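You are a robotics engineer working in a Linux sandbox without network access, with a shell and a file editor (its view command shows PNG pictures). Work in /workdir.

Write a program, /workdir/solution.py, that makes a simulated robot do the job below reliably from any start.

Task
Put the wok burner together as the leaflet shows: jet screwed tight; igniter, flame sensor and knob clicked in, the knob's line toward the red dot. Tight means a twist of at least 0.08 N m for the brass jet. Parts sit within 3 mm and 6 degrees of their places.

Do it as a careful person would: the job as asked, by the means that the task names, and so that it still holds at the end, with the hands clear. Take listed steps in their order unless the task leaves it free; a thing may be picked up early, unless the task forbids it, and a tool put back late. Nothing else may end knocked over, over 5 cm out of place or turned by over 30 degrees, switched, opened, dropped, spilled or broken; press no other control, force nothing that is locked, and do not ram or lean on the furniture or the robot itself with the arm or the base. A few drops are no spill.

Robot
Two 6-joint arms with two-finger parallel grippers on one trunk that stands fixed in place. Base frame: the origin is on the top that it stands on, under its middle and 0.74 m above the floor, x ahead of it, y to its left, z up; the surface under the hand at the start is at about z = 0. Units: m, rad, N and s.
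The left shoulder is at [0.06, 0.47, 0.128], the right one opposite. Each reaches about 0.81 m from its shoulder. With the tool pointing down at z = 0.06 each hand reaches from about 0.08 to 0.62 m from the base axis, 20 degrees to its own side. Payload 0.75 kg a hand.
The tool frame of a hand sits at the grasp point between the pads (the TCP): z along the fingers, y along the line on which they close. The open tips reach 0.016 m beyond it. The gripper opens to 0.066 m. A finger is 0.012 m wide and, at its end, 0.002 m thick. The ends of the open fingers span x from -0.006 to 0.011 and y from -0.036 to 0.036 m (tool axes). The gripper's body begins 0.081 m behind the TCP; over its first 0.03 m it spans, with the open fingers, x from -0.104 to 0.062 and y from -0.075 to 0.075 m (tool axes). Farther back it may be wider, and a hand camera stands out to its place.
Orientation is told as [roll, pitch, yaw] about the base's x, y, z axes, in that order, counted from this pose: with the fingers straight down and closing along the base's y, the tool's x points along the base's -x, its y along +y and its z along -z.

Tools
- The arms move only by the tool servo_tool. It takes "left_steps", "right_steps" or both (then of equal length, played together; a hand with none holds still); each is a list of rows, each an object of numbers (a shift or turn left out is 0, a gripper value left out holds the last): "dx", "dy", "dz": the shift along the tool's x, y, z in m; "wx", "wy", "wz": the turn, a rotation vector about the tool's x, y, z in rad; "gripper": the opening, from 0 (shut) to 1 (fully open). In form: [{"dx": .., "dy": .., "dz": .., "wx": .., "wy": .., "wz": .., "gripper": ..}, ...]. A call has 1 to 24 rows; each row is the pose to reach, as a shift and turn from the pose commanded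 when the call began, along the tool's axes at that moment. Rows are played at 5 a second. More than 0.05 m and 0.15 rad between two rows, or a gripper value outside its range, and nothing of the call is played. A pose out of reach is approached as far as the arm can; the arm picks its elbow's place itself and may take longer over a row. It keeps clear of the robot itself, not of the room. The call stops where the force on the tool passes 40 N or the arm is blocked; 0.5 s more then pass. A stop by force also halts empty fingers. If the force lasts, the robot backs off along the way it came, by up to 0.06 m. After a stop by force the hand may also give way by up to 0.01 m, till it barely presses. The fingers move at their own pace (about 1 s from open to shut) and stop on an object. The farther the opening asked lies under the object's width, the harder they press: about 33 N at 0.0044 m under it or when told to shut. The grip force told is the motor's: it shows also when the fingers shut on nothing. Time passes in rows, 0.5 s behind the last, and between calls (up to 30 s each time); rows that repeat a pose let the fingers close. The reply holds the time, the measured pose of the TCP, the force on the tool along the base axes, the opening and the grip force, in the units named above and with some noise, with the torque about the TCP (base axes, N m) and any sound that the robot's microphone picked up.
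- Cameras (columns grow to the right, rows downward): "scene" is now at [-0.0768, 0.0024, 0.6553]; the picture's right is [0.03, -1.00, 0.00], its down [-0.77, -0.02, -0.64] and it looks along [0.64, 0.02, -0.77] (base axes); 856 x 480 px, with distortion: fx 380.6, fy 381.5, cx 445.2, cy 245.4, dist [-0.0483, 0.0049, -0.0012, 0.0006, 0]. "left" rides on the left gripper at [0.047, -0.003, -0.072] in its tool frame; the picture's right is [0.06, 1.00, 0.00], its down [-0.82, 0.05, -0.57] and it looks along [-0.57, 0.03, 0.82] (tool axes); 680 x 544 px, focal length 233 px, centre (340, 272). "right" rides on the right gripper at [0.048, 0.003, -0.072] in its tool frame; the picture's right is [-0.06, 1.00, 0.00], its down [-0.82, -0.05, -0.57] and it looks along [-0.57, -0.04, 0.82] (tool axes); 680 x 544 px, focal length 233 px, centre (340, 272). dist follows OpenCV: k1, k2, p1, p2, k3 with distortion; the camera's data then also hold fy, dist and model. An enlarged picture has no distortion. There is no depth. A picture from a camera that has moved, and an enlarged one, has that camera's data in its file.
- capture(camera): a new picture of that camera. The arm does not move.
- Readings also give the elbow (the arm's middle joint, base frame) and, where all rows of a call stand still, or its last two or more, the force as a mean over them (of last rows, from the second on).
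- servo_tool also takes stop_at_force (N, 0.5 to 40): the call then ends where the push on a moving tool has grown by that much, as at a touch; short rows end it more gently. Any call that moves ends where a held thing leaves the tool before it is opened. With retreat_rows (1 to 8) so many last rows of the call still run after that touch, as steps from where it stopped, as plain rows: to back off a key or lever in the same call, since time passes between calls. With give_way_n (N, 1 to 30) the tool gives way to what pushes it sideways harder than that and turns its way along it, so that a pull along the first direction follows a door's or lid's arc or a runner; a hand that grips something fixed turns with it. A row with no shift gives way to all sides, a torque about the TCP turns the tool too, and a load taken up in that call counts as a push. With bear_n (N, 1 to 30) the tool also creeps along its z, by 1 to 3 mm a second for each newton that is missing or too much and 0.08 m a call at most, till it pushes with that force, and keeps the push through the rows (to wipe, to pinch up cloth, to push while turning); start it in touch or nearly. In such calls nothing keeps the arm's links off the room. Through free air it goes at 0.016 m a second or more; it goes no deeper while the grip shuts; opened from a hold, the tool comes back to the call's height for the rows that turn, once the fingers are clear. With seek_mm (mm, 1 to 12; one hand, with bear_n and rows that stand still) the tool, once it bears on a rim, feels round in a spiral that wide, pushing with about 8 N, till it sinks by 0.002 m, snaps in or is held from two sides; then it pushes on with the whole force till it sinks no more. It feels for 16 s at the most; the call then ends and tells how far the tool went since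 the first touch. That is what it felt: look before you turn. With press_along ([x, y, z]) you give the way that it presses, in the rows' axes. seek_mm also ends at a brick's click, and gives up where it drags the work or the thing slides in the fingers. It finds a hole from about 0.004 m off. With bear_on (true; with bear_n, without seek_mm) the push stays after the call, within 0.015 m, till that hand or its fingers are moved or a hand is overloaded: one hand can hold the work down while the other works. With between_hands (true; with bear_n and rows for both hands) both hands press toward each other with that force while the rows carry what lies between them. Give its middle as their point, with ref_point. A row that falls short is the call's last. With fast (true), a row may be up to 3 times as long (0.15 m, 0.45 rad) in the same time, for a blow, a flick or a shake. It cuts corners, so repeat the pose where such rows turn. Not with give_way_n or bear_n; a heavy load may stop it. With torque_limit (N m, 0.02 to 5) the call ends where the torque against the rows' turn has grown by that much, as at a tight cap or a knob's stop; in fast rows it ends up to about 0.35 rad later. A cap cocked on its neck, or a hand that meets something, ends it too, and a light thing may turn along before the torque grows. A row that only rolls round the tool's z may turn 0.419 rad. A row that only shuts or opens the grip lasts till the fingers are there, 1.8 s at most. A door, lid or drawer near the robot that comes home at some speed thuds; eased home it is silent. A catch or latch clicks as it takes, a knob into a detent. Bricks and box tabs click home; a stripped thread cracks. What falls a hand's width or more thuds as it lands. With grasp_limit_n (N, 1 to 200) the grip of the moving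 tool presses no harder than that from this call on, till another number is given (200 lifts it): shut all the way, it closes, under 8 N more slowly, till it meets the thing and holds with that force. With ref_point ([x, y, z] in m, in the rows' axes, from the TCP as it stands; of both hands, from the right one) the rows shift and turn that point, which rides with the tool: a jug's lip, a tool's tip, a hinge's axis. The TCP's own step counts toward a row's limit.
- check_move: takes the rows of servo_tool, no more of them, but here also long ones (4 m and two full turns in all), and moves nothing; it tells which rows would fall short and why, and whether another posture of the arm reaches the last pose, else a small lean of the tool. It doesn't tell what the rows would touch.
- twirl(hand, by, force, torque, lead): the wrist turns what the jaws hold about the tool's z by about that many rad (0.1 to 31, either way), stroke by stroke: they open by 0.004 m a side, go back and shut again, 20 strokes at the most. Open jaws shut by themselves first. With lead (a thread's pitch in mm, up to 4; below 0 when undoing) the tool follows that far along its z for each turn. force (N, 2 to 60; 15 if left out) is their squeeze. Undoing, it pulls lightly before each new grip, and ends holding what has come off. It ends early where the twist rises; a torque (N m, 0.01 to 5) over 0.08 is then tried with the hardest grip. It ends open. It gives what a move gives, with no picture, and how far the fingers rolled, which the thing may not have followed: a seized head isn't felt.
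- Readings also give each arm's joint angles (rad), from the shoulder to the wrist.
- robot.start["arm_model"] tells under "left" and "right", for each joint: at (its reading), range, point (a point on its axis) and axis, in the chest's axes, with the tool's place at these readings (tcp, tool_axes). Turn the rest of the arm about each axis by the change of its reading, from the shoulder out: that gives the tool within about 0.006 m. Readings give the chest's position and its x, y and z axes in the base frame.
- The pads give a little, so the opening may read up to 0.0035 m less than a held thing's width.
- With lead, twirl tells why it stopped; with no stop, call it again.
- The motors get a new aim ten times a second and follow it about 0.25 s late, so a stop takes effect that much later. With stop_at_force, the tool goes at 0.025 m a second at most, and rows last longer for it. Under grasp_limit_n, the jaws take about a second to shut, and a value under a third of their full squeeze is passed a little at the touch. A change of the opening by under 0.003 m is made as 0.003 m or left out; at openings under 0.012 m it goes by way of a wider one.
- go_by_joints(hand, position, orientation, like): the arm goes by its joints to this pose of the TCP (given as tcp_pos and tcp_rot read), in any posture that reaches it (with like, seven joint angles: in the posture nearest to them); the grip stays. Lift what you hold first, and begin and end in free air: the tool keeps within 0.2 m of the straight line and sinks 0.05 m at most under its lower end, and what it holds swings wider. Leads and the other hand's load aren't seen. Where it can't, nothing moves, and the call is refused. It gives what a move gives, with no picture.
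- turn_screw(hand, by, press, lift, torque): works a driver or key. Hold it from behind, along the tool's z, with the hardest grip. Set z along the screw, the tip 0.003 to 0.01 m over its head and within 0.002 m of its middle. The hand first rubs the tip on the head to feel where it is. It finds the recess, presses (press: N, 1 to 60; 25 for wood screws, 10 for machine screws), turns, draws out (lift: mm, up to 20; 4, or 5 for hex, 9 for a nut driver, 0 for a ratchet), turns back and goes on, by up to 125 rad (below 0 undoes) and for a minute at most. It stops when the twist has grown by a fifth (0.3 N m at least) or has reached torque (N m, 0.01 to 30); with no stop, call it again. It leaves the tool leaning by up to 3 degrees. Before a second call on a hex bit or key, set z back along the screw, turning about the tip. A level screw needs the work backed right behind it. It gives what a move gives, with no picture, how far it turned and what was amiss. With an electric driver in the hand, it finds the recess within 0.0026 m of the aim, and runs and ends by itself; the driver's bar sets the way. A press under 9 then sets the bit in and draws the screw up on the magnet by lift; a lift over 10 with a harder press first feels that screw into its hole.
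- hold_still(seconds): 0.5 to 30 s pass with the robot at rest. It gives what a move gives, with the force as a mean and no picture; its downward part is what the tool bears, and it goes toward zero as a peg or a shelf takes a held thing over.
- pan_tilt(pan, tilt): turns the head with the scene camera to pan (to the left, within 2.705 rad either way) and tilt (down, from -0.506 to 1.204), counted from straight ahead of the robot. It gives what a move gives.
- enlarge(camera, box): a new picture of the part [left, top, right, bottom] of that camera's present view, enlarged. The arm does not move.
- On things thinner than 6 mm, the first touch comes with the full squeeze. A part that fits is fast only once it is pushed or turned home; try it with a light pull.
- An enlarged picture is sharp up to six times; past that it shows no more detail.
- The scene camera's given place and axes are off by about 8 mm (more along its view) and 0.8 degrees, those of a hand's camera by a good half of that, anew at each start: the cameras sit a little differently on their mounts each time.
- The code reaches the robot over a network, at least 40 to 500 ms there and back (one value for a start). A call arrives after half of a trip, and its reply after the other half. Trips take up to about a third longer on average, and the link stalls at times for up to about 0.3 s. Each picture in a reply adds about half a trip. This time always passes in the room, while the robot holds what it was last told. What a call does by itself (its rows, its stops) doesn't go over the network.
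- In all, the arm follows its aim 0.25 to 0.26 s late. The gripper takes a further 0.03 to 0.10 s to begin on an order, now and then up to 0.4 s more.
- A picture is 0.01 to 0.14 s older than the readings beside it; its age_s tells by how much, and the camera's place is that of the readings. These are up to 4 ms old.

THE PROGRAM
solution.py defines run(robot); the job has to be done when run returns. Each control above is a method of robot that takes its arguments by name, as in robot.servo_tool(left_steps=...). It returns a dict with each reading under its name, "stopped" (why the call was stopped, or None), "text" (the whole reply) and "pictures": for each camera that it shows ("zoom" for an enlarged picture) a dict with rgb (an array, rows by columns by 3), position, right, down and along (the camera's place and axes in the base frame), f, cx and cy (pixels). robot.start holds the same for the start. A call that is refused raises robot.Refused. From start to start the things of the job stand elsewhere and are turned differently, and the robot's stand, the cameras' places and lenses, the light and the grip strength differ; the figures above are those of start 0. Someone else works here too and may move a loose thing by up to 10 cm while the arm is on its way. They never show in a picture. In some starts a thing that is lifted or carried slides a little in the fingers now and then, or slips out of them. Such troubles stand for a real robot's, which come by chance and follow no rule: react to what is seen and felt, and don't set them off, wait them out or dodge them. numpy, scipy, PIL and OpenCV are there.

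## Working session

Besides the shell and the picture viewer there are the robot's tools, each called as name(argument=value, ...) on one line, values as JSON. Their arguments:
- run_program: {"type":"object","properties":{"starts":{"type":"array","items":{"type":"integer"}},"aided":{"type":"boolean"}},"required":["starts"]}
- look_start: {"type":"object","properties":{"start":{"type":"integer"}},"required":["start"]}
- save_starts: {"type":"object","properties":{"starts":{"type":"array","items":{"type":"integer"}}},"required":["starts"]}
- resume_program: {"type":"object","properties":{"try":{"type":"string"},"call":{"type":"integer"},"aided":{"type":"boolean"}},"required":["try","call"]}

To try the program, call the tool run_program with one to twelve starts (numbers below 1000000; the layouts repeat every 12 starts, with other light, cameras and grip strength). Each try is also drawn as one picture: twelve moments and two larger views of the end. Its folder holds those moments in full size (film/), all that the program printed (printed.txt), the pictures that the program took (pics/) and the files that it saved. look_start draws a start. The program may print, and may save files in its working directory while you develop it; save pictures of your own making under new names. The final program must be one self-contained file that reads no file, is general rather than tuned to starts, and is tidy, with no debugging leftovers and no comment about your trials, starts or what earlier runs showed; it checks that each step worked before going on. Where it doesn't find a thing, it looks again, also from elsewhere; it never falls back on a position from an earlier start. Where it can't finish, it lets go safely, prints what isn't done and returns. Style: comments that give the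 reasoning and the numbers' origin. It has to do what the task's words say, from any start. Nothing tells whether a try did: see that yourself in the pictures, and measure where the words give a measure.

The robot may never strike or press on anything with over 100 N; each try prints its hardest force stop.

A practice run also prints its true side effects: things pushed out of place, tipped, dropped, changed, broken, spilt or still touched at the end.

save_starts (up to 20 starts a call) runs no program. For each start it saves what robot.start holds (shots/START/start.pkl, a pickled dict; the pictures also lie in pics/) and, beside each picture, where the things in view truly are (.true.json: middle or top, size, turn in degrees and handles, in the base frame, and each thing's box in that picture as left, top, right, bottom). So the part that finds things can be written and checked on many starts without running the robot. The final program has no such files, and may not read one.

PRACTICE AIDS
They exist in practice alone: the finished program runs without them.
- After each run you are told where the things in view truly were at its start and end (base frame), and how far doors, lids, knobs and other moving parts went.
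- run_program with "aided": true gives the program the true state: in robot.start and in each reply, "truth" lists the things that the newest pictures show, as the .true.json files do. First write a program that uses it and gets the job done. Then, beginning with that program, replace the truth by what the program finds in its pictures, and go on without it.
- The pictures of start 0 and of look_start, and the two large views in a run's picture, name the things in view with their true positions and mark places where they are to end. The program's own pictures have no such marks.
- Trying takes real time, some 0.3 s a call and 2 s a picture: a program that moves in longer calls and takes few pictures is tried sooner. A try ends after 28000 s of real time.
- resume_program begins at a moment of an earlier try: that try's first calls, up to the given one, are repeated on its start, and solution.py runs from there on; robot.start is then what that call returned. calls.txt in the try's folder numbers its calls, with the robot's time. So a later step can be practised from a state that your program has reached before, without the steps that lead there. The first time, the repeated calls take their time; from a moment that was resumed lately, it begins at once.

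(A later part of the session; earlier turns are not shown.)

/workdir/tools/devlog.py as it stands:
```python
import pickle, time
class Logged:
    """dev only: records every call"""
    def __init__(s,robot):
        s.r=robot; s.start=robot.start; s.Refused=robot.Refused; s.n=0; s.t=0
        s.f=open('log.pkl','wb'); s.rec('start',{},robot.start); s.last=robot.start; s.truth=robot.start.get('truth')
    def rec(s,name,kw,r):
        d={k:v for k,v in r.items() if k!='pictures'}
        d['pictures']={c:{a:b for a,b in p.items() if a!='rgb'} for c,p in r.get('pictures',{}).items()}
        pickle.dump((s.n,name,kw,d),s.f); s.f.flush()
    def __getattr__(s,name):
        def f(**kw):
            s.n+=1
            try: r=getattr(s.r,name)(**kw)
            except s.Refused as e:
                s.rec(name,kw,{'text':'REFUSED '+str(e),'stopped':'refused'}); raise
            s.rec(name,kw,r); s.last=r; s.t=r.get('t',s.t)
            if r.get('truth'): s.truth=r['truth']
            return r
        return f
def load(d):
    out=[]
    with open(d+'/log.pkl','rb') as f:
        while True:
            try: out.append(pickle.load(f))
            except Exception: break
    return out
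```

run_program(starts=[204,205,206,207,208,209,210,211,212,213,214,215])

```text
start 204: the program ran to its end; ended at 1692 s after 1208 calls; force stops 0; side effects: none; picture: runs/045_start204/film.png
truly, at the start (base frame, m): grey mixing tube middle [0.274, 0.262, 0.023], turned -40.0 degrees; grey burner head middle [0.428, 0.256, 0.021], turned -93.0 degrees; large brass flame ring middle [0.423, 0.433, 0.016], turned 141.0 degrees; black cover ring middle [0.249, 0.425, 0.016], turned 109.0 degrees; small brass crown middle [0.303, -0.154, 0.019], turned -93.0 degrees; black centre disc middle [0.299, -0.239, 0.016], turned -93.0 degrees; black pan support arm middle [0.433, -0.15, 0.049], turned -3.0 degrees; black pan support arm middle [0.431, -0.21, 0.049], turned -3.0 degrees; black pan support arm middle [0.428, -0.27, 0.049], turned -3.0 degrees; black pan support arm middle [0.425, -0.33, 0.049], turned -3.0 degrees; green bezel middle [0.3, -0.329, 0.02], turned -93.0 degrees; brass jet middle [0.201, -0.178, 0.018], turned -89.0 degrees; white igniter middle [0.247, -0.155, 0.016], turned -96.0 degrees; copper flame sensor middle [0.18, -0.39, 0.007], turned -96.0 degrees; black control knob middle [0.135, -0.27, 0.009], turned 133.0 degrees; steel burner base middle [0.347, 0.044, 0.042], turned -93.0 degrees
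truly, at the end (base frame, m): grey mixing tube middle [0.359, 0.044, 0.068], turned -72.0 degrees; grey burner head middle [0.359, 0.044, 0.085], turned -93.0 degrees; large brass flame ring middle [0.359, 0.044, 0.093], turned 169.0 degrees; black cover ring middle [0.359, 0.044, 0.1], turned 96.0 degrees; small brass crown middle [0.36, 0.044, 0.096], turned -156.0 degrees; black centre disc middle [0.36, 0.045, 0.105], turned -152.0 degrees; black pan support arm middle [0.298, -0.012, 0.094], turned -138.0 degrees; black pan support arm middle [0.416, -0.018, 0.094], turned -48.0 degrees; black pan support arm middle [0.422, 0.099, 0.094], turned 42.0 degrees; black pan support arm middle [0.304, 0.105, 0.094], turned 133.0 degrees; green bezel middle [0.245, 0.05, 0.057], turned -48.0 degrees; white igniter middle [0.363, 0.113, 0.077], turned -81.0 degrees; copper flame sensor middle [0.356, -0.025, 0.077], turned 85.0 degrees; black control knob middle [0.245, 0.049, 0.071], turned -92.0 degrees
the cover ring is not where it was seen; trying again
the left hand meets something on its way to the pan support; trying again
the left hand meets something on its way to the pan support; trying again
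The wok burner is put together.

start 205: the program ran to its end; ended at 1042 s after 996 calls; force stops 0; side effects: none; picture: runs/045_start205/film.png
truly, at the start (base frame, m): grey mixing tube middle [0.161, 0.212, 0.014], turned 65.0 degrees; grey burner head middle [0.421, 0.197, 0.018], turned -88.0 degrees; large brass flame ring middle [0.371, 0.375, 0.013], turned 107.0 degrees; black cover ring middle [0.222, 0.336, 0.013], turned 82.0 degrees; small brass crown middle [0.334, -0.199, 0.016], turned 172.0 degrees; black centre disc middle [0.371, -0.3, 0.013], turned 41.0 degrees; black pan support arm middle [0.462, -0.207, 0.046], turned 2.0 degrees; black pan support arm middle [0.464, -0.267, 0.046], turned 2.0 degrees; black pan support arm middle [0.466, -0.327, 0.046], turned 2.0 degrees; black pan support arm middle [0.469, -0.387, 0.046], turned 2.0 degrees; green bezel middle [0.344, -0.397, 0.017], turned -88.0 degrees; brass jet middle [0.164, -0.091, 0.003], turned -74.0 degrees; white igniter middle [0.327, -0.443, 0.013], turned 12.0 degrees; copper flame sensor middle [0.18, -0.323, 0.001], turned 136.0 degrees; black control knob middle [0.268, -0.467, 0.012], turned 96.0 degrees; steel burner base middle [0.359, -0.021, 0.039], turned -88.0 degrees
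truly, at the end (base frame, m): grey mixing tube middle [0.371, -0.02, 0.065], turned -145.0 degrees; grey burner head middle [0.372, -0.021, 0.082], turned 32.0 degrees; large brass flame ring middle [0.372, -0.021, 0.09], turned -41.0 degrees; black cover ring middle [0.372, -0.021, 0.097], turned -80.0 degrees; small brass crown middle [0.372, -0.02, 0.093], turned -78.0 degrees; black centre disc middle [0.372, -0.02, 0.102], turned -129.0 degrees; black pan support arm middle [0.314, -0.082, 0.091], turned -132.0 degrees; black pan support arm middle [0.432, -0.077, 0.091], turned -43.0 degrees; black pan support arm middle [0.428, 0.04, 0.091], turned 47.0 degrees; black pan support arm middle [0.31, 0.036, 0.091], turned 137.0 degrees; green bezel middle [0.256, -0.025, 0.054], turned -74.0 degrees; brass jet middle [0.371, -0.021, 0.064], turned 132.0 degrees; white igniter middle [0.368, 0.048, 0.074], turned -50.0 degrees; copper flame sensor middle [0.374, -0.09, 0.074], turned -97.0 degrees; black control knob middle [0.256, -0.025, 0.068], turned -88.0 degrees
The wok burner is put together.

start 206: the program ran to its end; ended at 996 s after 717 calls; force stops 0; side effects: none; picture: runs/045_start206/film.png
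truly, at the start (base frame, m): grey mixing tube middle [0.267, 0.302, 0.025], turned 159.0 degrees; grey burner head middle [0.425, 0.302, 0.023], turned -89.0 degrees; large brass flame ring middle [0.489, 0.467, 0.018], turned -153.0 degrees; black cover ring middle [0.266, 0.454, 0.018], turned -52.0 degrees; small brass crown middle [0.329, -0.115, 0.021], turned -89.0 degrees; black centre disc middle [0.348, -0.189, 0.018], turned -51.0 degrees; black pan support arm middle [0.459, -0.102, 0.051], turned 1.0 degrees; black pan support arm middle [0.46, -0.162, 0.051], turned 1.0 degrees; black pan support arm middle [0.462, -0.222, 0.051], turned 1.0 degrees; black pan support arm middle [0.463, -0.282, 0.051], turned 1.0 degrees; green bezel middle [0.338, -0.29, 0.022], turned -89.0 degrees; brass jet middle [0.155, -0.137, 0.008], turned 17.0 degrees; white igniter middle [0.17, -0.135, 0.006], turned 0.0 degrees; copper flame sensor middle [0.175, -0.347, 0.006], turned 48.0 degrees; black control knob middle [0.206, -0.276, 0.023], turned 116.0 degrees; steel burner base middle [0.36, 0.086, 0.044], turned -89.0 degrees
truly, at the end (base frame, m): grey mixing tube middle [0.372, 0.086, 0.07], turned 117.0 degrees; grey burner head middle [0.432, 0.247, 0.043], turned -80.0 degrees; large brass flame ring middle [0.489, 0.467, 0.018], turned -153.0 degrees; black cover ring middle [0.266, 0.454, 0.018], turned -52.0 degrees; small brass crown middle [0.329, -0.115, 0.021], turned -89.0 degrees; black centre disc middle [0.348, -0.19, 0.018], turned -51.0 degrees; black pan support arm middle [0.459, -0.102, 0.051], turned 1.0 degrees; black pan support arm middle [0.46, -0.162, 0.051], turned 1.0 degrees; black pan support arm middle [0.462, -0.222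, 0.051], turned 1.0 degrees; black pan support arm middle [0.463, -0.282, 0.051], turned 1.0 degrees; green bezel middle [0.338, -0.29, 0.022], turned -89.0 degrees; brass jet middle [0.372, 0.086, 0.069], turned -104.0 degrees; white igniter middle [0.371, 0.155, 0.079], turned -108.0 degrees; copper flame sensor middle [0.374, 0.017, 0.079], turned -77.0 degrees; black control knob middle [0.206, -0.276, 0.023], turned 116.0 degrees; steel burner base middle [0.36, 0.086, 0.044], turned -89.0 degrees
the burner head has slipped out of the left hand; trying again
the burner head is not where it was seen; looking on
the burner head is nowhere to be seen; coming back to it
the burner head is nowhere to be seen; coming back to it
the burner head is nowhere to be seen; coming back to it
Stopped: the burner head could not be fitted. Not done: burner head, flame ring, cover ring, crown, centre disc, pan support, pan support, pan support, pan support, bezel, knob

start 207: the program ran to its end; ended at 1019 s after 884 calls; force stops 0; side effects: none; picture: runs/045_start207/film.png
truly, at the start (base frame, m): grey mixing tube middle [0.125, 0.181, 0.01], turned -59.0 degrees; grey burner head middle [0.389, 0.187, 0.021], turned -161.0 degrees; large brass flame ring middle [0.373, 0.344, 0.015], turned -2.0 degrees; black cover ring middle [0.171, 0.301, 0.015], turned 17.0 degrees; small brass crown middle [0.52, -0.441, 0.018], turned 125.0 degrees; black centre disc middle [0.374, -0.334, 0.016], turned -151.0 degrees; black pan support arm middle [0.457, -0.207, 0.048], turned 5.0 degrees; black pan support arm middle [0.462, -0.267, 0.048], turned 5.0 degrees; black pan support arm middle [0.467, -0.327, 0.048], turned 5.0 degrees; black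 pan support arm middle [0.472, -0.387, 0.048], turned 5.0 degrees; green bezel middle [0.348, -0.403, 0.019], turned -85.0 degrees; brass jet middle [0.161, -0.27, 0.005], turned -174.0 degrees; white igniter middle [0.2, -0.22, 0.015], turned -46.0 degrees; copper flame sensor middle [0.304, -0.418, 0.016], turned -177.0 degrees; black control knob middle [0.273, -0.328, 0.02], turned -160.0 degrees; steel burner base middle [0.345, -0.026, 0.041], turned -85.0 degrees
truly, at the end (base frame, m): grey mixing tube middle [0.357, -0.025, 0.067], turned 80.0 degrees; grey burner head middle [0.357, -0.025, 0.085], turned -84.0 degrees; large brass flame ring middle [0.357, -0.025, 0.092], turned 42.0 degrees; black cover ring middle [0.357, -0.025, 0.099], turned 81.0 degrees; small brass crown middle [0.357, -0.025, 0.095], turned 84.0 degrees; black centre disc middle [0.357, -0.026, 0.104], turned -113.0 degrees; black pan support arm middle [0.304, -0.089, 0.093], turned -130.0 degrees; black pan support arm middle [0.421, -0.078, 0.093], turned -40.0 degrees; black pan support arm middle [0.41, 0.039, 0.093], turned 50.0 degrees; black pan support arm middle [0.293, 0.028, 0.093], turned 140.0 degrees; green bezel middle [0.243, -0.036, 0.056], turned -66.0 degrees; brass jet middle [0.357, -0.025, 0.067], turned 154.0 degrees; white igniter middle [0.351, 0.043, 0.077], turned -84.0 degrees; copper flame sensor middle [0.363, -0.094, 0.077], turned -61.0 degrees; black control knob middle [0.243, -0.035, 0.071], turned -84.0 degrees
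The wok burner is put together.

start 208: the program ran to its end; ended at 991 s after 1019 calls; force stops 0; side effects: none; picture: runs/045_start208/film.png
truly, at the start (base frame, m): grey mixing tube middle [0.252, 0.313, 0.02], turned 97.0 degrees; grey burner head middle [0.473, 0.225, 0.019], turned -97.0 degrees; large brass flame ring middle [0.59, 0.39, 0.012], turned 46.0 degrees; black cover ring middle [0.355, 0.432, 0.013], turned -103.0 degrees; small brass crown middle [0.3, -0.42, 0.011], turned 40.0 degrees; black centre disc middle [0.309, -0.259, 0.014], turned -97.0 degrees; black pan support arm middle [0.449, -0.18, 0.046], turned -7.0 degrees; black pan support arm middle [0.442, -0.24, 0.046], turned -7.0 degrees; black pan support arm middle [0.435, -0.3, 0.046], turned -7.0 degrees; black pan support arm middle [0.427, -0.359, 0.046], turned -7.0 degrees; green bezel middle [0.303, -0.349, 0.018], turned -97.0 degrees; brass jet middle [0.264, -0.214, 0.016], turned -154.0 degrees; white igniter middle [0.208, -0.139, 0.013], turned -3.0 degrees; copper flame sensor middle [0.186, -0.249, 0.013], turned 55.0 degrees; black control knob middle [0.139, -0.349, 0.006], turned 35.0 degrees; steel burner base middle [0.377, 0.02, 0.039], turned -97.0 degrees
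truly, at the end (base frame, m): grey mixing tube middle [0.39, 0.019, 0.065], turned -43.0 degrees; grey burner head middle [0.39, 0.019, 0.083], turned 143.0 degrees; large brass flame ring middle [0.39, 0.019, 0.091], turned -48.0 degrees; black cover ring middle [0.39, 0.019, 0.097], turned 98.0 degrees; small brass crown middle [0.39, 0.019, 0.093], turned 163.0 degrees; black centre disc middle [0.39, 0.02, 0.102], turned 12.0 degrees; black pan support arm middle [0.324, -0.032, 0.091], turned -142.0 degrees; black pan support arm middle [0.44, -0.047, 0.091], turned -52.0 degrees; black pan support arm middle [0.454, 0.07, 0.091], turned 38.0 degrees; black pan support arm middle [0.338, 0.084, 0.091], turned 129.0 degrees; green bezel middle [0.275, 0.032, 0.055], turned -52.0 degrees; white igniter middle [0.397, 0.087, 0.075], turned -104.0 degrees; copper flame sensor middle [0.381, -0.05, 0.075], turned -42.0 degrees; black control knob middle [0.275, 0.032, 0.069], turned -97.0 degrees
the centre disc is not where it was seen; trying again
The wok burner is put together.

start 209: the program ran to its end; ended at 1101 s after 1133 calls; force stops 0; side effects: none; picture: runs/045_start209/film.png
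truly, at the start (base frame, m): grey mixing tube middle [0.237, 0.244, 0.02], turned 160.0 degrees; grey burner head middle [0.507, 0.25, 0.019], turned -84.0 degrees; large brass flame ring middle [0.456, 0.452, 0.013], turned -3.0 degrees; black cover ring middle [0.244, 0.378, 0.013], turned -12.0 degrees; small brass crown middle [0.336, -0.152, 0.016], turned -92.0 degrees; black centre disc middle [0.346, -0.259, 0.014], turned 132.0 degrees; black pan support arm middle [0.466, -0.148, 0.046], turned -2.0 degrees; black pan support arm middle [0.463, -0.208, 0.046], turned -2.0 degrees; black pan support arm middle [0.461, -0.268, 0.046], turned -2.0 degrees; black pan support arm middle [0.458, -0.328, 0.046], turned -2.0 degrees; green bezel middle [0.333, -0.327, 0.017], turned -92.0 degrees; brass jet middle [0.188, -0.072, 0.003], turned 153.0 degrees; white igniter middle [0.166, -0.148, 0.001], turned 30.0 degrees; copper flame sensor middle [0.184, -0.387, 0.001], turned -14.0 degrees; black control knob middle [0.144, -0.329, 0.006], turned 5.0 degrees; steel burner base middle [0.378, 0.046, 0.039], turned -92.0 degrees
truly, at the end (base frame, m): grey mixing tube middle [0.391, 0.045, 0.065], turned -137.0 degrees; grey burner head middle [0.391, 0.045, 0.083], turned -92.0 degrees; large brass flame ring middle [0.391, 0.044, 0.09], turned -113.0 degrees; black cover ring middle [0.391, 0.044, 0.097], turned -22.0 degrees; small brass crown middle [0.391, 0.045, 0.093], turned -150.0 degrees; black centre disc middle [0.391, 0.045, 0.102], turned 58.0 degrees; black pan support arm middle [0.33, -0.011, 0.091], turned -138.0 degrees; black pan support arm middle [0.447, -0.016, 0.091], turned -47.0 degrees; black pan support arm middle [0.452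, 0.102, 0.091], turned 43.0 degrees; black pan support arm middle [0.335, 0.106, 0.091], turned 133.0 degrees; green bezel middle [0.276, 0.05, 0.054], turned -52.0 degrees; white igniter middle [0.394, 0.114, 0.075], turned -90.0 degrees; copper flame sensor middle [0.388, -0.023, 0.075], turned -107.0 degrees; black control knob middle [0.276, 0.05, 0.069], turned -92.0 degrees
The wok burner is put together.

start 210: the program ran to its end; ended at 1659 s after 1171 calls; force stops 0; side effects: none; picture: runs/045_start210/film.png
truly, at the start (base frame, m): grey mixing tube middle [0.143, 0.23, 0.008], turned 108.0 degrees; grey burner head middle [0.343, 0.323, 0.018], turned -1.0 degrees; large brass flame ring middle [0.508, 0.477, 0.013], turned -125.0 degrees; black cover ring middle [0.306, 0.531, 0.012], turned -164.0 degrees; small brass crown middle [0.328, -0.102, 0.016], turned -89.0 degrees; black centre disc middle [0.379, -0.17, 0.013], turned 30.0 degrees; black pan support arm middle [0.457, -0.09, 0.046], turned 1.0 degrees; black pan support arm middle [0.458, -0.15, 0.046], turned 1.0 degrees; black pan support arm middle [0.459, -0.21, 0.046], turned 1.0 degrees; black pan support arm middle [0.46, -0.27, 0.046], turned 1.0 degrees; green bezel middle [0.335, -0.277, 0.017], turned -89.0 degrees; brass jet middle [0.178, 0.013, 0.003], turned -158.0 degrees; white igniter middle [0.276, -0.177, 0.013], turned -70.0 degrees; copper flame sensor middle [0.18, -0.233, 0.001], turned 129.0 degrees; black control knob middle [0.156, -0.321, 0.006], turned -116.0 degrees; steel burner base middle [0.359, 0.099, 0.039], turned -89.0 degrees
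truly, at the end (base frame, m): grey mixing tube middle [0.372, 0.099, 0.065], turned 163.0 degrees; grey burner head middle [0.372, 0.1, 0.082], turned 31.0 degrees; large brass flame ring middle [0.372, 0.099, 0.09], turned -154.0 degrees; black cover ring middle [0.372, 0.1, 0.097], turned 93.0 degrees; small brass crown middle [0.372, 0.1, 0.093], turned -137.0 degrees; black centre disc middle [0.372, 0.1, 0.102], turned 140.0 degrees; black pan support arm middle [0.313, 0.039, 0.091], turned -134.0 degrees; black pan support arm middle [0.431, 0.041, 0.091], turned -44.0 degrees; black pan support arm middle [0.429, 0.158, 0.091], turned 45.0 degrees; black pan support arm middle [0.312, 0.157, 0.091], turned 137.0 degrees; green bezel middle [0.256, 0.097, 0.054], turned -133.0 degrees; white igniter middle [0.37, 0.168, 0.074], turned -117.0 degrees; copper flame sensor middle [0.373, 0.03, 0.074], turned -120.0 degrees; black control knob middle [0.256, 0.097, 0.068], turned -89.0 degrees; steel burner base middle [0.359, 0.099, 0.039], turned -89.0 degrees
The wok burner is put together.

start 211: the program ran to its end; ended at 1281 s after 945 calls; force stops 0; side effects: none; picture: runs/045_start211/film.png
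truly, at the start (base frame, m): grey mixing tube middle [0.174, 0.269, 0.008], turned -121.0 degrees; grey burner head middle [0.447, 0.259, 0.019], turned -96.0 degrees; large brass flame ring middle [0.475, 0.446, 0.013], turned 164.0 degrees; black cover ring middle [0.298, 0.418, 0.013], turned 139.0 degrees; small brass crown middle [0.352, -0.369, 0.016], turned 149.0 degrees; black centre disc middle [0.295, -0.168, 0.014], turned -172.0 degrees; black pan support arm middle [0.432, -0.147, 0.046], turned -6.0 degrees; black pan support arm middle [0.426, -0.206, 0.046], turned -6.0 degrees; black pan support arm middle [0.42, -0.266, 0.046], turned -6.0 degrees; black pan support arm middle [0.414, -0.326, 0.046], turned -6.0 degrees; green bezel middle [0.289, -0.319, 0.017], turned -96.0 degrees; brass jet middle [0.148, -0.121, 0.003], turned 115.0 degrees; white igniter middle [0.272, -0.229, 0.013], turned 5.0 degrees; copper flame sensor middle [0.174, -0.278, 0.013], turned 139.0 degrees; black control knob middle [0.134, -0.221, 0.006], turned 69.0 degrees; steel burner base middle [0.355, 0.052, 0.039], turned -96.0 degrees
truly, at the end (base frame, m): grey mixing tube middle [0.368, 0.05, 0.065], turned 178.0 degrees; grey burner head middle [0.368, 0.05, 0.083], turned -95.0 degrees; large brass flame ring middle [0.368, 0.05, 0.09], turned 128.0 degrees; black cover ring middle [0.368, 0.05, 0.097], turned 100.0 degrees; small brass crown middle [0.368, 0.05, 0.093], turned 132.0 degrees; black centre disc middle [0.368, 0.05, 0.102], turned -168.0 degrees; black pan support arm middle [0.303, -0.002, 0.091], turned -141.0 degrees; black pan support arm middle [0.42, -0.013, 0.091], turned -51.0 degrees; black pan support arm middle [0.432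, 0.103, 0.091], turned 39.0 degrees; black pan support arm middle [0.315, 0.115, 0.091], turned 130.0 degrees; green bezel middle [0.253, 0.062, 0.054], turned 105.0 degrees; white igniter middle [0.375, 0.119, 0.075], turned -90.0 degrees; copper flame sensor middle [0.361, -0.018, 0.075], turned -60.0 degrees; black control knob middle [0.253, 0.062, 0.069], turned -95.0 degrees
The wok burner is put together.

start 212: the program ran to its end; ended at 1071 s after 1080 calls; force stops 0; side effects: none; picture: runs/045_start212/film.png
truly, at the start (base frame, m): grey mixing tube middle [0.143, 0.23, 0.012], turned 78.0 degrees; grey burner head middle [0.465, 0.279, 0.023], turned -6.0 degrees; large brass flame ring middle [0.528, 0.453, 0.016], turned 53.0 degrees; black cover ring middle [0.312, 0.399, 0.017], turned -65.0 degrees; small brass crown middle [0.333, -0.14, 0.02], turned -89.0 degrees; black centre disc middle [0.525, -0.379, 0.012], turned -67.0 degrees; black pan support arm middle [0.463, -0.128, 0.05], turned 1.0 degrees; black pan support arm middle [0.464, -0.188, 0.05], turned 1.0 degrees; black pan support arm middle [0.465, -0.248, 0.05], turned 1.0 degrees; black pan support arm middle [0.466, -0.308, 0.05], turned 1.0 degrees; green bezel middle [0.341, -0.315, 0.022], turned -89.0 degrees; brass jet middle [0.225, -0.184, 0.02], turned 39.0 degrees; white igniter middle [0.217, -0.121, 0.017], turned -41.0 degrees; copper flame sensor middle [0.158, -0.227, 0.005], turned 111.0 degrees; black control knob middle [0.178, -0.358, 0.01], turned -38.0 degrees; steel burner base middle [0.364, 0.061, 0.043], turned -89.0 degrees
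truly, at the end (base frame, m): grey mixing tube middle [0.376, 0.062, 0.069], turned 130.0 degrees; grey burner head middle [0.376, 0.062, 0.087], turned -89.0 degrees; large brass flame ring middle [0.376, 0.062, 0.095], turned 101.0 degrees; black cover ring middle [0.376, 0.062, 0.101], turned -85.0 degrees; small brass crown middle [0.376, 0.062, 0.097], turned -104.0 degrees; black centre disc middle [0.376, 0.063, 0.107], turned 142.0 degrees; black pan support arm middle [0.318, 0.002, 0.095], turned -134.0 degrees; black pan support arm middle [0.436, 0.004, 0.095], turned -44.0 degrees; black pan support arm middle [0.433, 0.122, 0.095], turned 46.0 degrees; black pan support arm middle [0.316, 0.119, 0.095], turned 137.0 degrees; green bezel middle [0.261, 0.06, 0.059], turned 88.0 degrees; white igniter middle [0.374, 0.131, 0.079], turned 66.0 degrees; copper flame sensor middle [0.377, -0.007, 0.079], turned -85.0 degrees; black control knob middle [0.261, 0.059, 0.073], turned -88.0 degrees
the igniter is not where it was seen; trying again
The wok burner is put together.

start 213: the program ran to its end; ended at 990 s after 857 calls; force stops 0; side effects: none; picture: runs/045_start213/film.png
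truly, at the start (base frame, m): grey mixing tube middle [0.245, 0.158, 0.015], turned -122.0 degrees; grey burner head middle [0.441, 0.2, 0.014], turned -86.0 degrees; large brass flame ring middle [0.512, 0.383, 0.008], turned -59.0 degrees; black cover ring middle [0.225, 0.392, 0.008], turned 140.0 degrees; small brass crown middle [0.597, -0.366, 0.006], turned -174.0 degrees; black centre disc middle [0.413, -0.281, 0.009], turned 68.0 degrees; black pan support arm middle [0.495, -0.203, 0.041], turned 4.0 degrees; black pan support arm middle [0.499, -0.262, 0.041], turned 4.0 degrees; black pan support arm middle [0.504, -0.322, 0.041], turned 4.0 degrees; black pan support arm middle [0.508, -0.382, 0.041], turned 4.0 degrees; green bezel middle [0.384, -0.396, 0.013], turned -86.0 degrees; brass jet middle [0.238, -0.226, 0.011], turned 97.0 degrees; white igniter middle [0.185, -0.2, -0.004], turned 27.0 degrees; copper flame sensor middle [0.2, -0.401, -0.004], turned -142.0 degrees; black control knob middle [0.278, -0.457, 0.013], turned -72.0 degrees; steel burner base middle [0.386, -0.02, 0.034], turned -86.0 degrees
truly, at the end (base frame, m): grey mixing tube middle [0.399, -0.018, 0.06], turned 76.0 degrees; grey burner head middle [0.399, -0.018, 0.078], turned 34.0 degrees; large brass flame ring middle [0.399, -0.019, 0.086], turned -57.0 degrees; black cover ring middle [0.399, -0.019, 0.092], turned -153.0 degrees; small brass crown middle [0.399, -0.019, 0.088], turned -105.0 degrees; black centre disc middle [0.399, -0.019, 0.097], turned 92.0 degrees; black pan support arm middle [0.344, -0.082, 0.086], turned -131.0 degrees; black pan support arm middle [0.462, -0.073, 0.086], turned -41.0 degrees; black pan support arm middle [0.453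, 0.044, 0.086], turned 49.0 degrees; black pan support arm middle [0.336, 0.036, 0.086], turned 139.0 degrees; green bezel middle [0.284, -0.027, 0.05], turned -63.0 degrees; brass jet middle [0.399, -0.019, 0.06], turned 25.0 degrees; white igniter middle [0.394, 0.05, 0.07], turned -74.0 degrees; copper flame sensor middle [0.404, -0.088, 0.07], turned -41.0 degrees; black control knob middle [0.284, -0.027, 0.064], turned -85.0 degrees
the mixing tube is not where it was seen; trying again
the crown has slipped out of the right hand; trying again
The wok burner is put together.

start 214: the program ran to its end; ended at 1509 s after 1251 calls; force stops 0; side effects: none; picture: runs/045_start214/film.png
truly, at the start (base frame, m): grey mixing tube middle [0.22, 0.256, 0.018], turned -13.0 degrees; grey burner head middle [0.449, 0.295, 0.017], turned -92.0 degrees; large brass flame ring middle [0.497, 0.463, 0.011], turned 180.0 degrees; black cover ring middle [0.336, 0.485, 0.011], turned 33.0 degrees; small brass crown middle [0.328, -0.116, 0.014], turned -92.0 degrees; black centre disc middle [0.366, -0.202, 0.012], turned 148.0 degrees; black pan support arm middle [0.458, -0.111, 0.044], turned -2.0 degrees; black pan support arm middle [0.456, -0.171, 0.044], turned -2.0 degrees; black pan support arm middle [0.454, -0.231, 0.044], turned -2.0 degrees; black pan support arm middle [0.451, -0.291, 0.044], turned -2.0 degrees; green bezel middle [0.326, -0.291, 0.015], turned -92.0 degrees; brass jet middle [0.16, -0.088, 0.001], turned -130.0 degrees; white igniter middle [0.179, -0.18, -0.001], turned -68.0 degrees; copper flame sensor middle [0.209, -0.363, -0.001], turned -47.0 degrees; black control knob middle [0.163, -0.311, 0.004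], turned 105.0 degrees; steel burner base middle [0.37, 0.083, 0.037], turned -92.0 degrees
truly, at the end (base frame, m): grey mixing tube middle [0.382, 0.082, 0.063], turned 36.0 degrees; grey burner head middle [0.383, 0.083, 0.081], turned -92.0 degrees; large brass flame ring middle [0.383, 0.083, 0.088], turned 171.0 degrees; black cover ring middle [0.383, 0.083, 0.095], turned -36.0 degrees; small brass crown middle [0.383, 0.083, 0.091], turned -149.0 degrees; black centre disc middle [0.383, 0.083, 0.1], turned -60.0 degrees; black pan support arm middle [0.322, 0.026, 0.089], turned -137.0 degrees; black pan support arm middle [0.439, 0.022, 0.088], turned -47.0 degrees; black pan support arm middle [0.444, 0.139, 0.089], turned 43.0 degrees; black pan support arm middle [0.326, 0.143, 0.089], turned 133.0 degrees; green bezel middle [0.268, 0.087, 0.052], turned 101.0 degrees; white igniter middle [0.385, 0.151, 0.072], turned 48.0 degrees; copper flame sensor middle [0.38, 0.013, 0.072], turned -66.0 degrees; black control knob middle [0.268, 0.087, 0.067], turned -90.0 degrees
The wok burner is put together.

start 215: the program ran to its end; ended at 1739 s after 1472 calls; force stops 0; side effects: none; picture: runs/045_start215/film.png
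truly, at the start (base frame, m): grey mixing tube middle [0.268, 0.142, 0.017], turned -45.0 degrees; grey burner head middle [0.389, 0.184, 0.015], turned -165.0 degrees; large brass flame ring middle [0.417, 0.337, 0.01], turned 180.0 degrees; black cover ring middle [0.265, 0.359, 0.01], turned 96.0 degrees; small brass crown middle [0.326, -0.237, 0.013], turned -86.0 degrees; black centre disc middle [0.561, -0.435, 0.001], turned 59.0 degrees; black pan support arm middle [0.455, -0.218, 0.043], turned 4.0 degrees; black pan support arm middle [0.459, -0.278, 0.043], turned 4.0 degrees; black pan support arm middle [0.463, -0.338, 0.043], turned 4.0 degrees; black pan support arm middle [0.467, -0.398, 0.043], turned 4.0 degrees; green bezel middle [0.343, -0.411, 0.014], turned -86.0 degrees; brass jet middle [0.205, -0.309, 0.012], turned 73.0 degrees; white igniter middle [0.212, -0.233, 0.01], turned -43.0 degrees; copper flame sensor middle [0.154, -0.372, -0.002], turned -178.0 degrees; black control knob middle [0.232, -0.47, 0.015], turned -76.0 degrees; steel burner base middle [0.346, -0.035, 0.036], turned -86.0 degrees
truly, at the end (base frame, m): grey mixing tube middle [0.268, 0.142, 0.017], turned -45.0 degrees; grey burner head middle [0.389, 0.184, 0.015], turned -165.0 degrees; large brass flame ring middle [0.417, 0.337, 0.01], turned 180.0 degrees; black cover ring middle [0.265, 0.359, 0.01], turned 96.0 degrees; small brass crown middle [0.326, -0.237, 0.013], turned -86.0 degrees; black centre disc middle [0.561, -0.435, 0.001], turned 59.0 degrees; black pan support arm middle [0.455, -0.218, 0.043], turned 4.0 degrees; black pan support arm middle [0.459, -0.278, 0.043], turned 4.0 degrees; black pan support arm middle [0.463, -0.338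, 0.043], turned 4.0 degrees; black pan support arm middle [0.467, -0.398, 0.043], turned 4.0 degrees; green bezel middle [0.343, -0.411, 0.014], turned -86.0 degrees; brass jet middle [0.359, -0.035, 0.061], turned 167.0 degrees; white igniter middle [0.354, 0.034, 0.071], turned -165.0 degrees; copper flame sensor middle [0.154, -0.372, -0.002], turned -178.0 degrees; black control knob middle [0.232, -0.47, 0.015], turned -76.0 degrees
the igniter is not where it was seen; trying again
the flame sensor is not where it was seen; trying again
the flame sensor is not where it was seen; looking on
the flame sensor is not where it was seen; looking on
the flame sensor is not where it was seen; looking on
the flame sensor is nowhere to be seen; coming back to it
the flame sensor is not where it was seen; trying again
the flame sensor is not where it was seen; looking on
the flame sensor is not where it was seen; looking on
the flame sensor is not where it was seen; looking on
the flame sensor is not where it was seen; looking on
the flame sensor is nowhere to be seen; coming back to it
the flame sensor is not where it was seen; trying again
the flame sensor is not where it was seen; looking on
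the flame sensor is not where it was seen; looking on
the flame sensor is not where it was seen; looking on
the flame sensor is nowhere to be seen; coming back to it
Stopped: the flame sensor could not be fitted. Not done: flame sensor, mixing tube, burner head, flame ring, cover ring, crown, centre disc, pan support, pan support, pan support, pan support, bezel, knob
```

View /workdir/runs/045_start206/film.png

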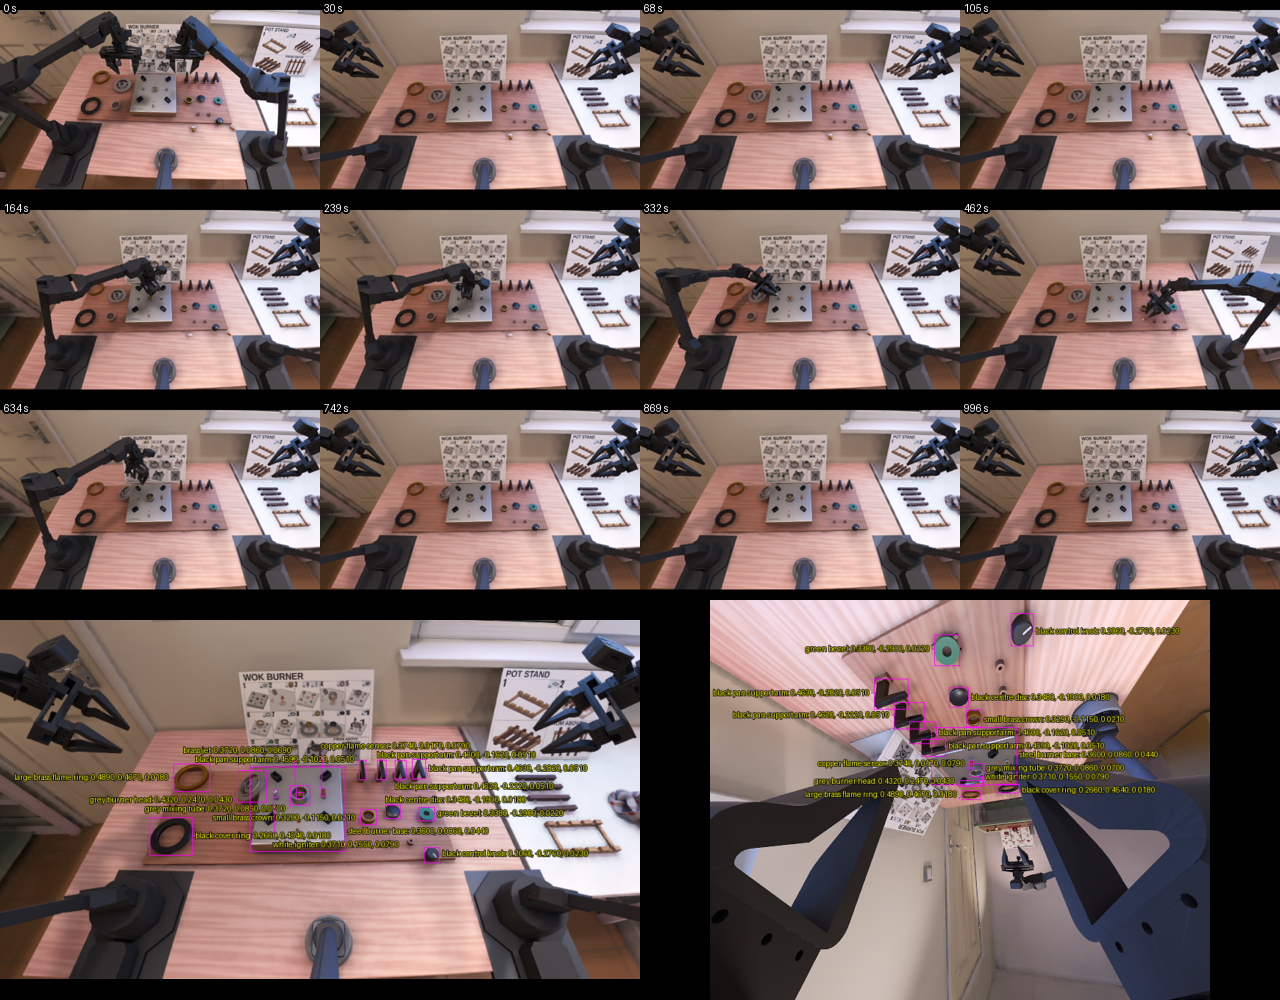

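View /workdir/runs/045_start215/film.png

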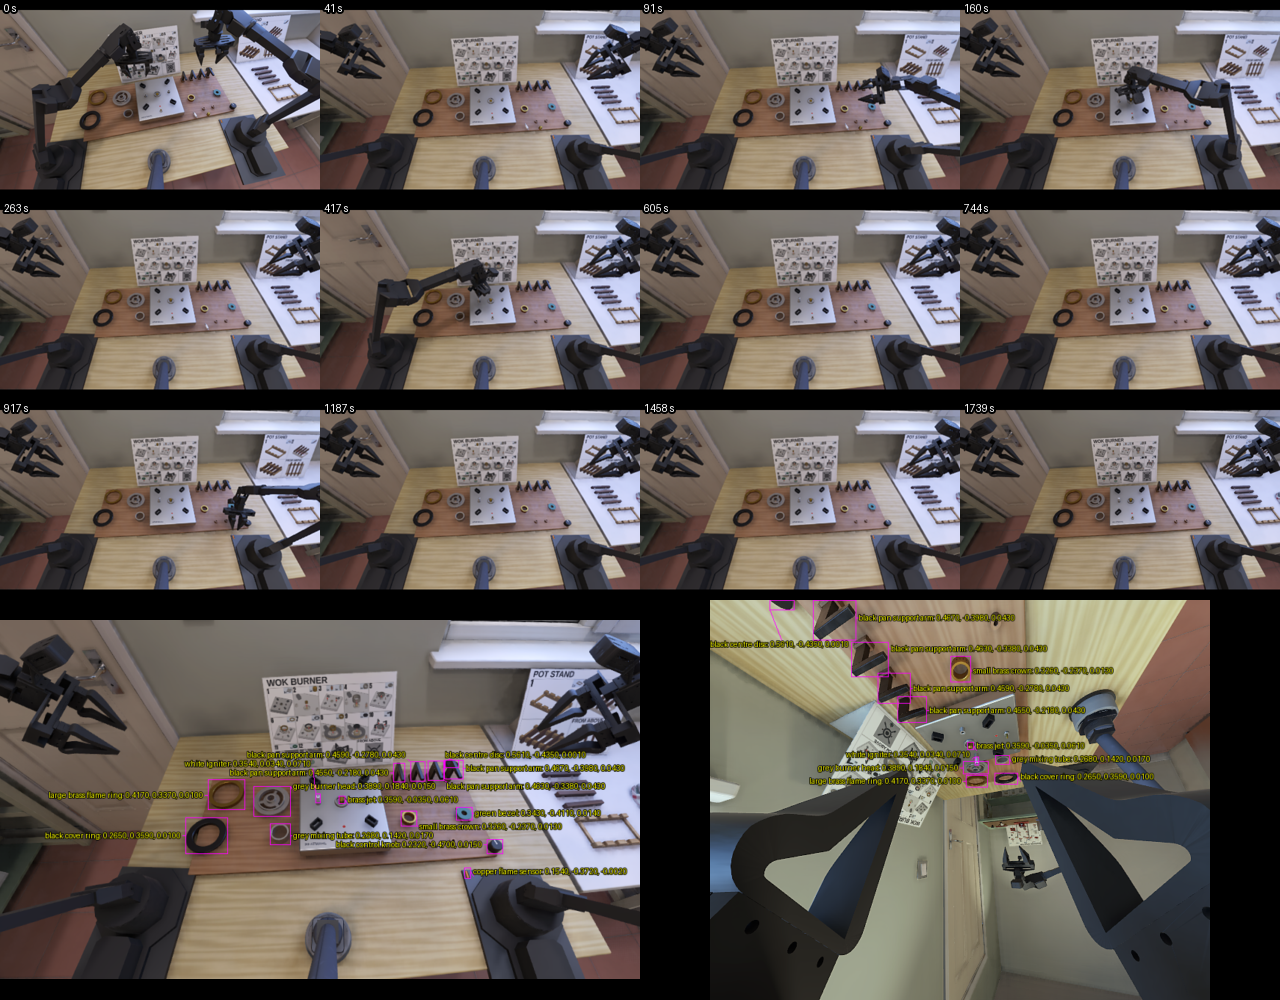

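```bash
cd /workdir && cp solution.py bak/solution_045.py && cp -r src bak/src_045b && wc -l src/* && ls runs/045_start206 runs/045_start215 | head -40 && cat tools/replay.py tools/sol_dev.py tools/dev.py
```

```text
     7 src/_head.txt
   306 src/a_geom.py
   237 src/b_vision.py
   202 src/c_shapes.py
   444 src/d_arm.py
   439 src/e_find.py
   265 src/f_plan.py
   272 src/g_see.py
   375 src/h_work.py
    12 src/z_run.py
  2559 total
runs/045_start206:
calls.txt
film
film.png
pics
printed.txt
solution.py

runs/045_start215:
calls.txt
film
film.png
pics
printed.txt
solution.py
# dev only: replays a logged inspect / measure offline
exec(open('/workdir/tools/dev.py').read()); exec(open('/workdir/tools/hooks.py').read())
_cache={}
def runlog(run):
    if run not in _cache:
        d='/workdir/runs/'+run; L=load(d); files=sorted(glob.glob(d+'/pics/*.png'),key=lambda f:int(os.path.basename(f).split('_')[0]))
        groups=[list(g) for _,g in itertools.groupby(files,key=lambda f:os.path.basename(f).split('_')[0])]
        withp=[e[0] for e in L if e[3].get('pictures')]
        _cache[run]=L,dict(zip(withp,groups)),records(d)
    return _cache[run]
class Replay:
    Refused=RuntimeError
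    def __init__(s,run,n,first=None):
        s.L,s.files,_=runlog(run); s.n=n; s.t=0; L0,f0,_=runlog(first or run)
        s.start=dict(L0[0][3],pictures={f.split('_')[-1][:-4]:pic(f) for f in f0[0]}); s.truth=s.start.get('truth')
    def reply(s,n):
        r=s.L[n][3]
        if r.get('truth'): s.truth=r['truth']
        return dict(r,pictures={f.split('_')[-1][:-4]:pic(f) for f in s.files.get(n,[])})
    def __getattr__(s,name):
        def f(**kw):
            s.n+=1; assert s.L[s.n][1]==name,(s.n,s.L[s.n][1],name); return s.reply(s.n)
        return f
VIEWS=[]
_vi=View.__init__
def _view(self,*a): _vi(self,*a); VIEWS.append(self)
View.__init__=_view
def setup(run,end,kinds=('inspect','measure'),first=None):
    """job in the state before the record that ends at call `end`"""
    rec=[r for r in runlog(run)[2] if r[1]==end and r[2] in kinds][0]
    D.robot=Replay(run,rec[0],first); D.out=sys.stdout; D.rec=None; D.job=job=Job(D.robot); restore(job,rec[4]); VIEWS.clear()
    args=[[a for a in job.arms if a.name==x[1]][0] if isinstance(x,tuple) and x[0]=='arm' else job.bench.parts[x[1]] if isinstance(x,tuple) and x[0]=='part' else x for x in rec[3]]
    return job,rec,args
def redo(run,end,first=None):
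    job,rec,args=setup(run,end,first=first)
    try: getattr(job.eyes,rec[2])(*args)
    except Trouble as e: print('TROUBLE',e)
    return job,args[0],args[1],list(VIEWS)
def show(run,ends,sc=.7,first=None,out='/tmp/a.png',cols=3):
    ims=[]
    for end in ends:
        job,arm,part,views=redo(run,end,first)
        for v in views:
            im=draw(v,[job.bench.fittings],job.bench.things()[1:]+job.eyes.limbs(),color=(255,0,255))
            draw(v,[Body(fingers(arm.gap)[:2],arm.pose)],job.bench.things(),im,(0,200,255))
            if part.T is not None: draw(v,[part],job.bench.solids(part)+job.eyes.limbs(),im)
            ims.append(im)
    mont(ims,cols,out,sc)
if __name__=='__main__' and len(sys.argv)>2: show(sys.argv[1],[int(x) for x in sys.argv[2:]])
exec(open('/workdir/tools/dev.py').read()); exec(open('/workdir/tools/hooks.py').read())
def run(robot):
    job=devjob(robot); D.maxtrouble=25
    try: job.work()
    except (Stop,Lost) as e: say('END',e)
import sys, json, glob, os, pickle
os.environ.setdefault("OPENBLAS_NUM_THREADS","1")
sys.path.insert(0,'/workdir/tools')
for _f in sorted(glob.glob('/workdir/src/[a-y]_*.py')):
    exec(compile(open(_f).read(),_f,'exec'))
from PIL import Image
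from devlog import load
np.set_printoptions(precision=2,suppress=True,linewidth=160)
R0=np.diag([-1.,1,-1])
def pic(path):
    d=json.load(open(path[:-4]+'.json')); d['rgb']=np.array(Image.open(path).convert('RGB')); return d
def rawview(path):
    p=pic(path); v=View(p,camera_pose(p)); v.T0=v.T.copy(); v.name=path; return v
def draw(view,bodies,blockers=(),img=None,color=(0,255,0),sc=1):
    if img is None: img=cv2.resize(view.rgb,None,fx=sc,fy=sc,interpolation=cv2.INTER_CUBIC)
    t=Trace(view,bodies,blockers,np.zeros(3))
    for u,v in (t.pixels+.5)*sc-.5:
        cv2.circle(img,(int(round(u*8)),int(round(v*8))),7,color,-1,cv2.LINE_AA,3)
    return img
def mont(ims,cols,out='/tmp/a.png',sc=1,labels=None):
    ims=[cv2.resize(i,None,fx=sc,fy=sc,interpolation=cv2.INTER_AREA) for i in ims]
    h=max(i.shape[0] for i in ims); w=max(i.shape[1] for i in ims)
    W=np.zeros((h*((len(ims)+cols-1)//cols),w*cols,3),np.uint8)
    for k,i in enumerate(ims):
        if labels: cv2.putText(i,str(labels[k]),(3,13),0,0.45,(255,255,0),1,cv2.LINE_AA)
        W[k//cols*h:k//cols*h+i.shape[0],k%cols*w:k%cols*w+i.shape[1]]=i
    Image.fromarray(W).save(out)
def tcp(r,h): return pose(r[h+'_tcp_pos'],Rotation.from_euler('xyz',r[h+'_tcp_rot']).as_matrix()@R0)
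def onplane(v,px,z):
    r=v.rays(np.array(px,float)); return v.eye+r*((z-v.eye[2])/r[:,2])[:,None]
def tw(t): return np.r_[t[:3]/MM,t[3:]/DEG]
def kind_of(n):
    for k in('cover','support','base','tube','head','ring','crown','disc','bezel','jet','igniter','sensor','knob'):
        if k in n: return k
def crop(views,c,bodies,blockers=(),r=.035,n=230,color=(0,255,0)):
    v=min(views,key=lambda v:abs(v.project(c)[0]/v.size-.5).max()); px,dep=v.project(c); s=n/(2*r*v.f/dep)
    A=np.array([[s,0,n/2-s*px[0]],[0,s,n/2-s*px[1]]]); im=cv2.warpAffine(v.rgb,A,(n,n),flags=cv2.INTER_CUBIC)
    if bodies:
        for u,w in Trace(v,bodies,blockers,c).pixels@A[:,:2].T+A[:,2]:
            if abs(u)<1e4 and abs(w)<1e4: cv2.circle(im,(int(u*8),int(w*8)),5,color,-1,cv2.LINE_AA,3)
    return im
```

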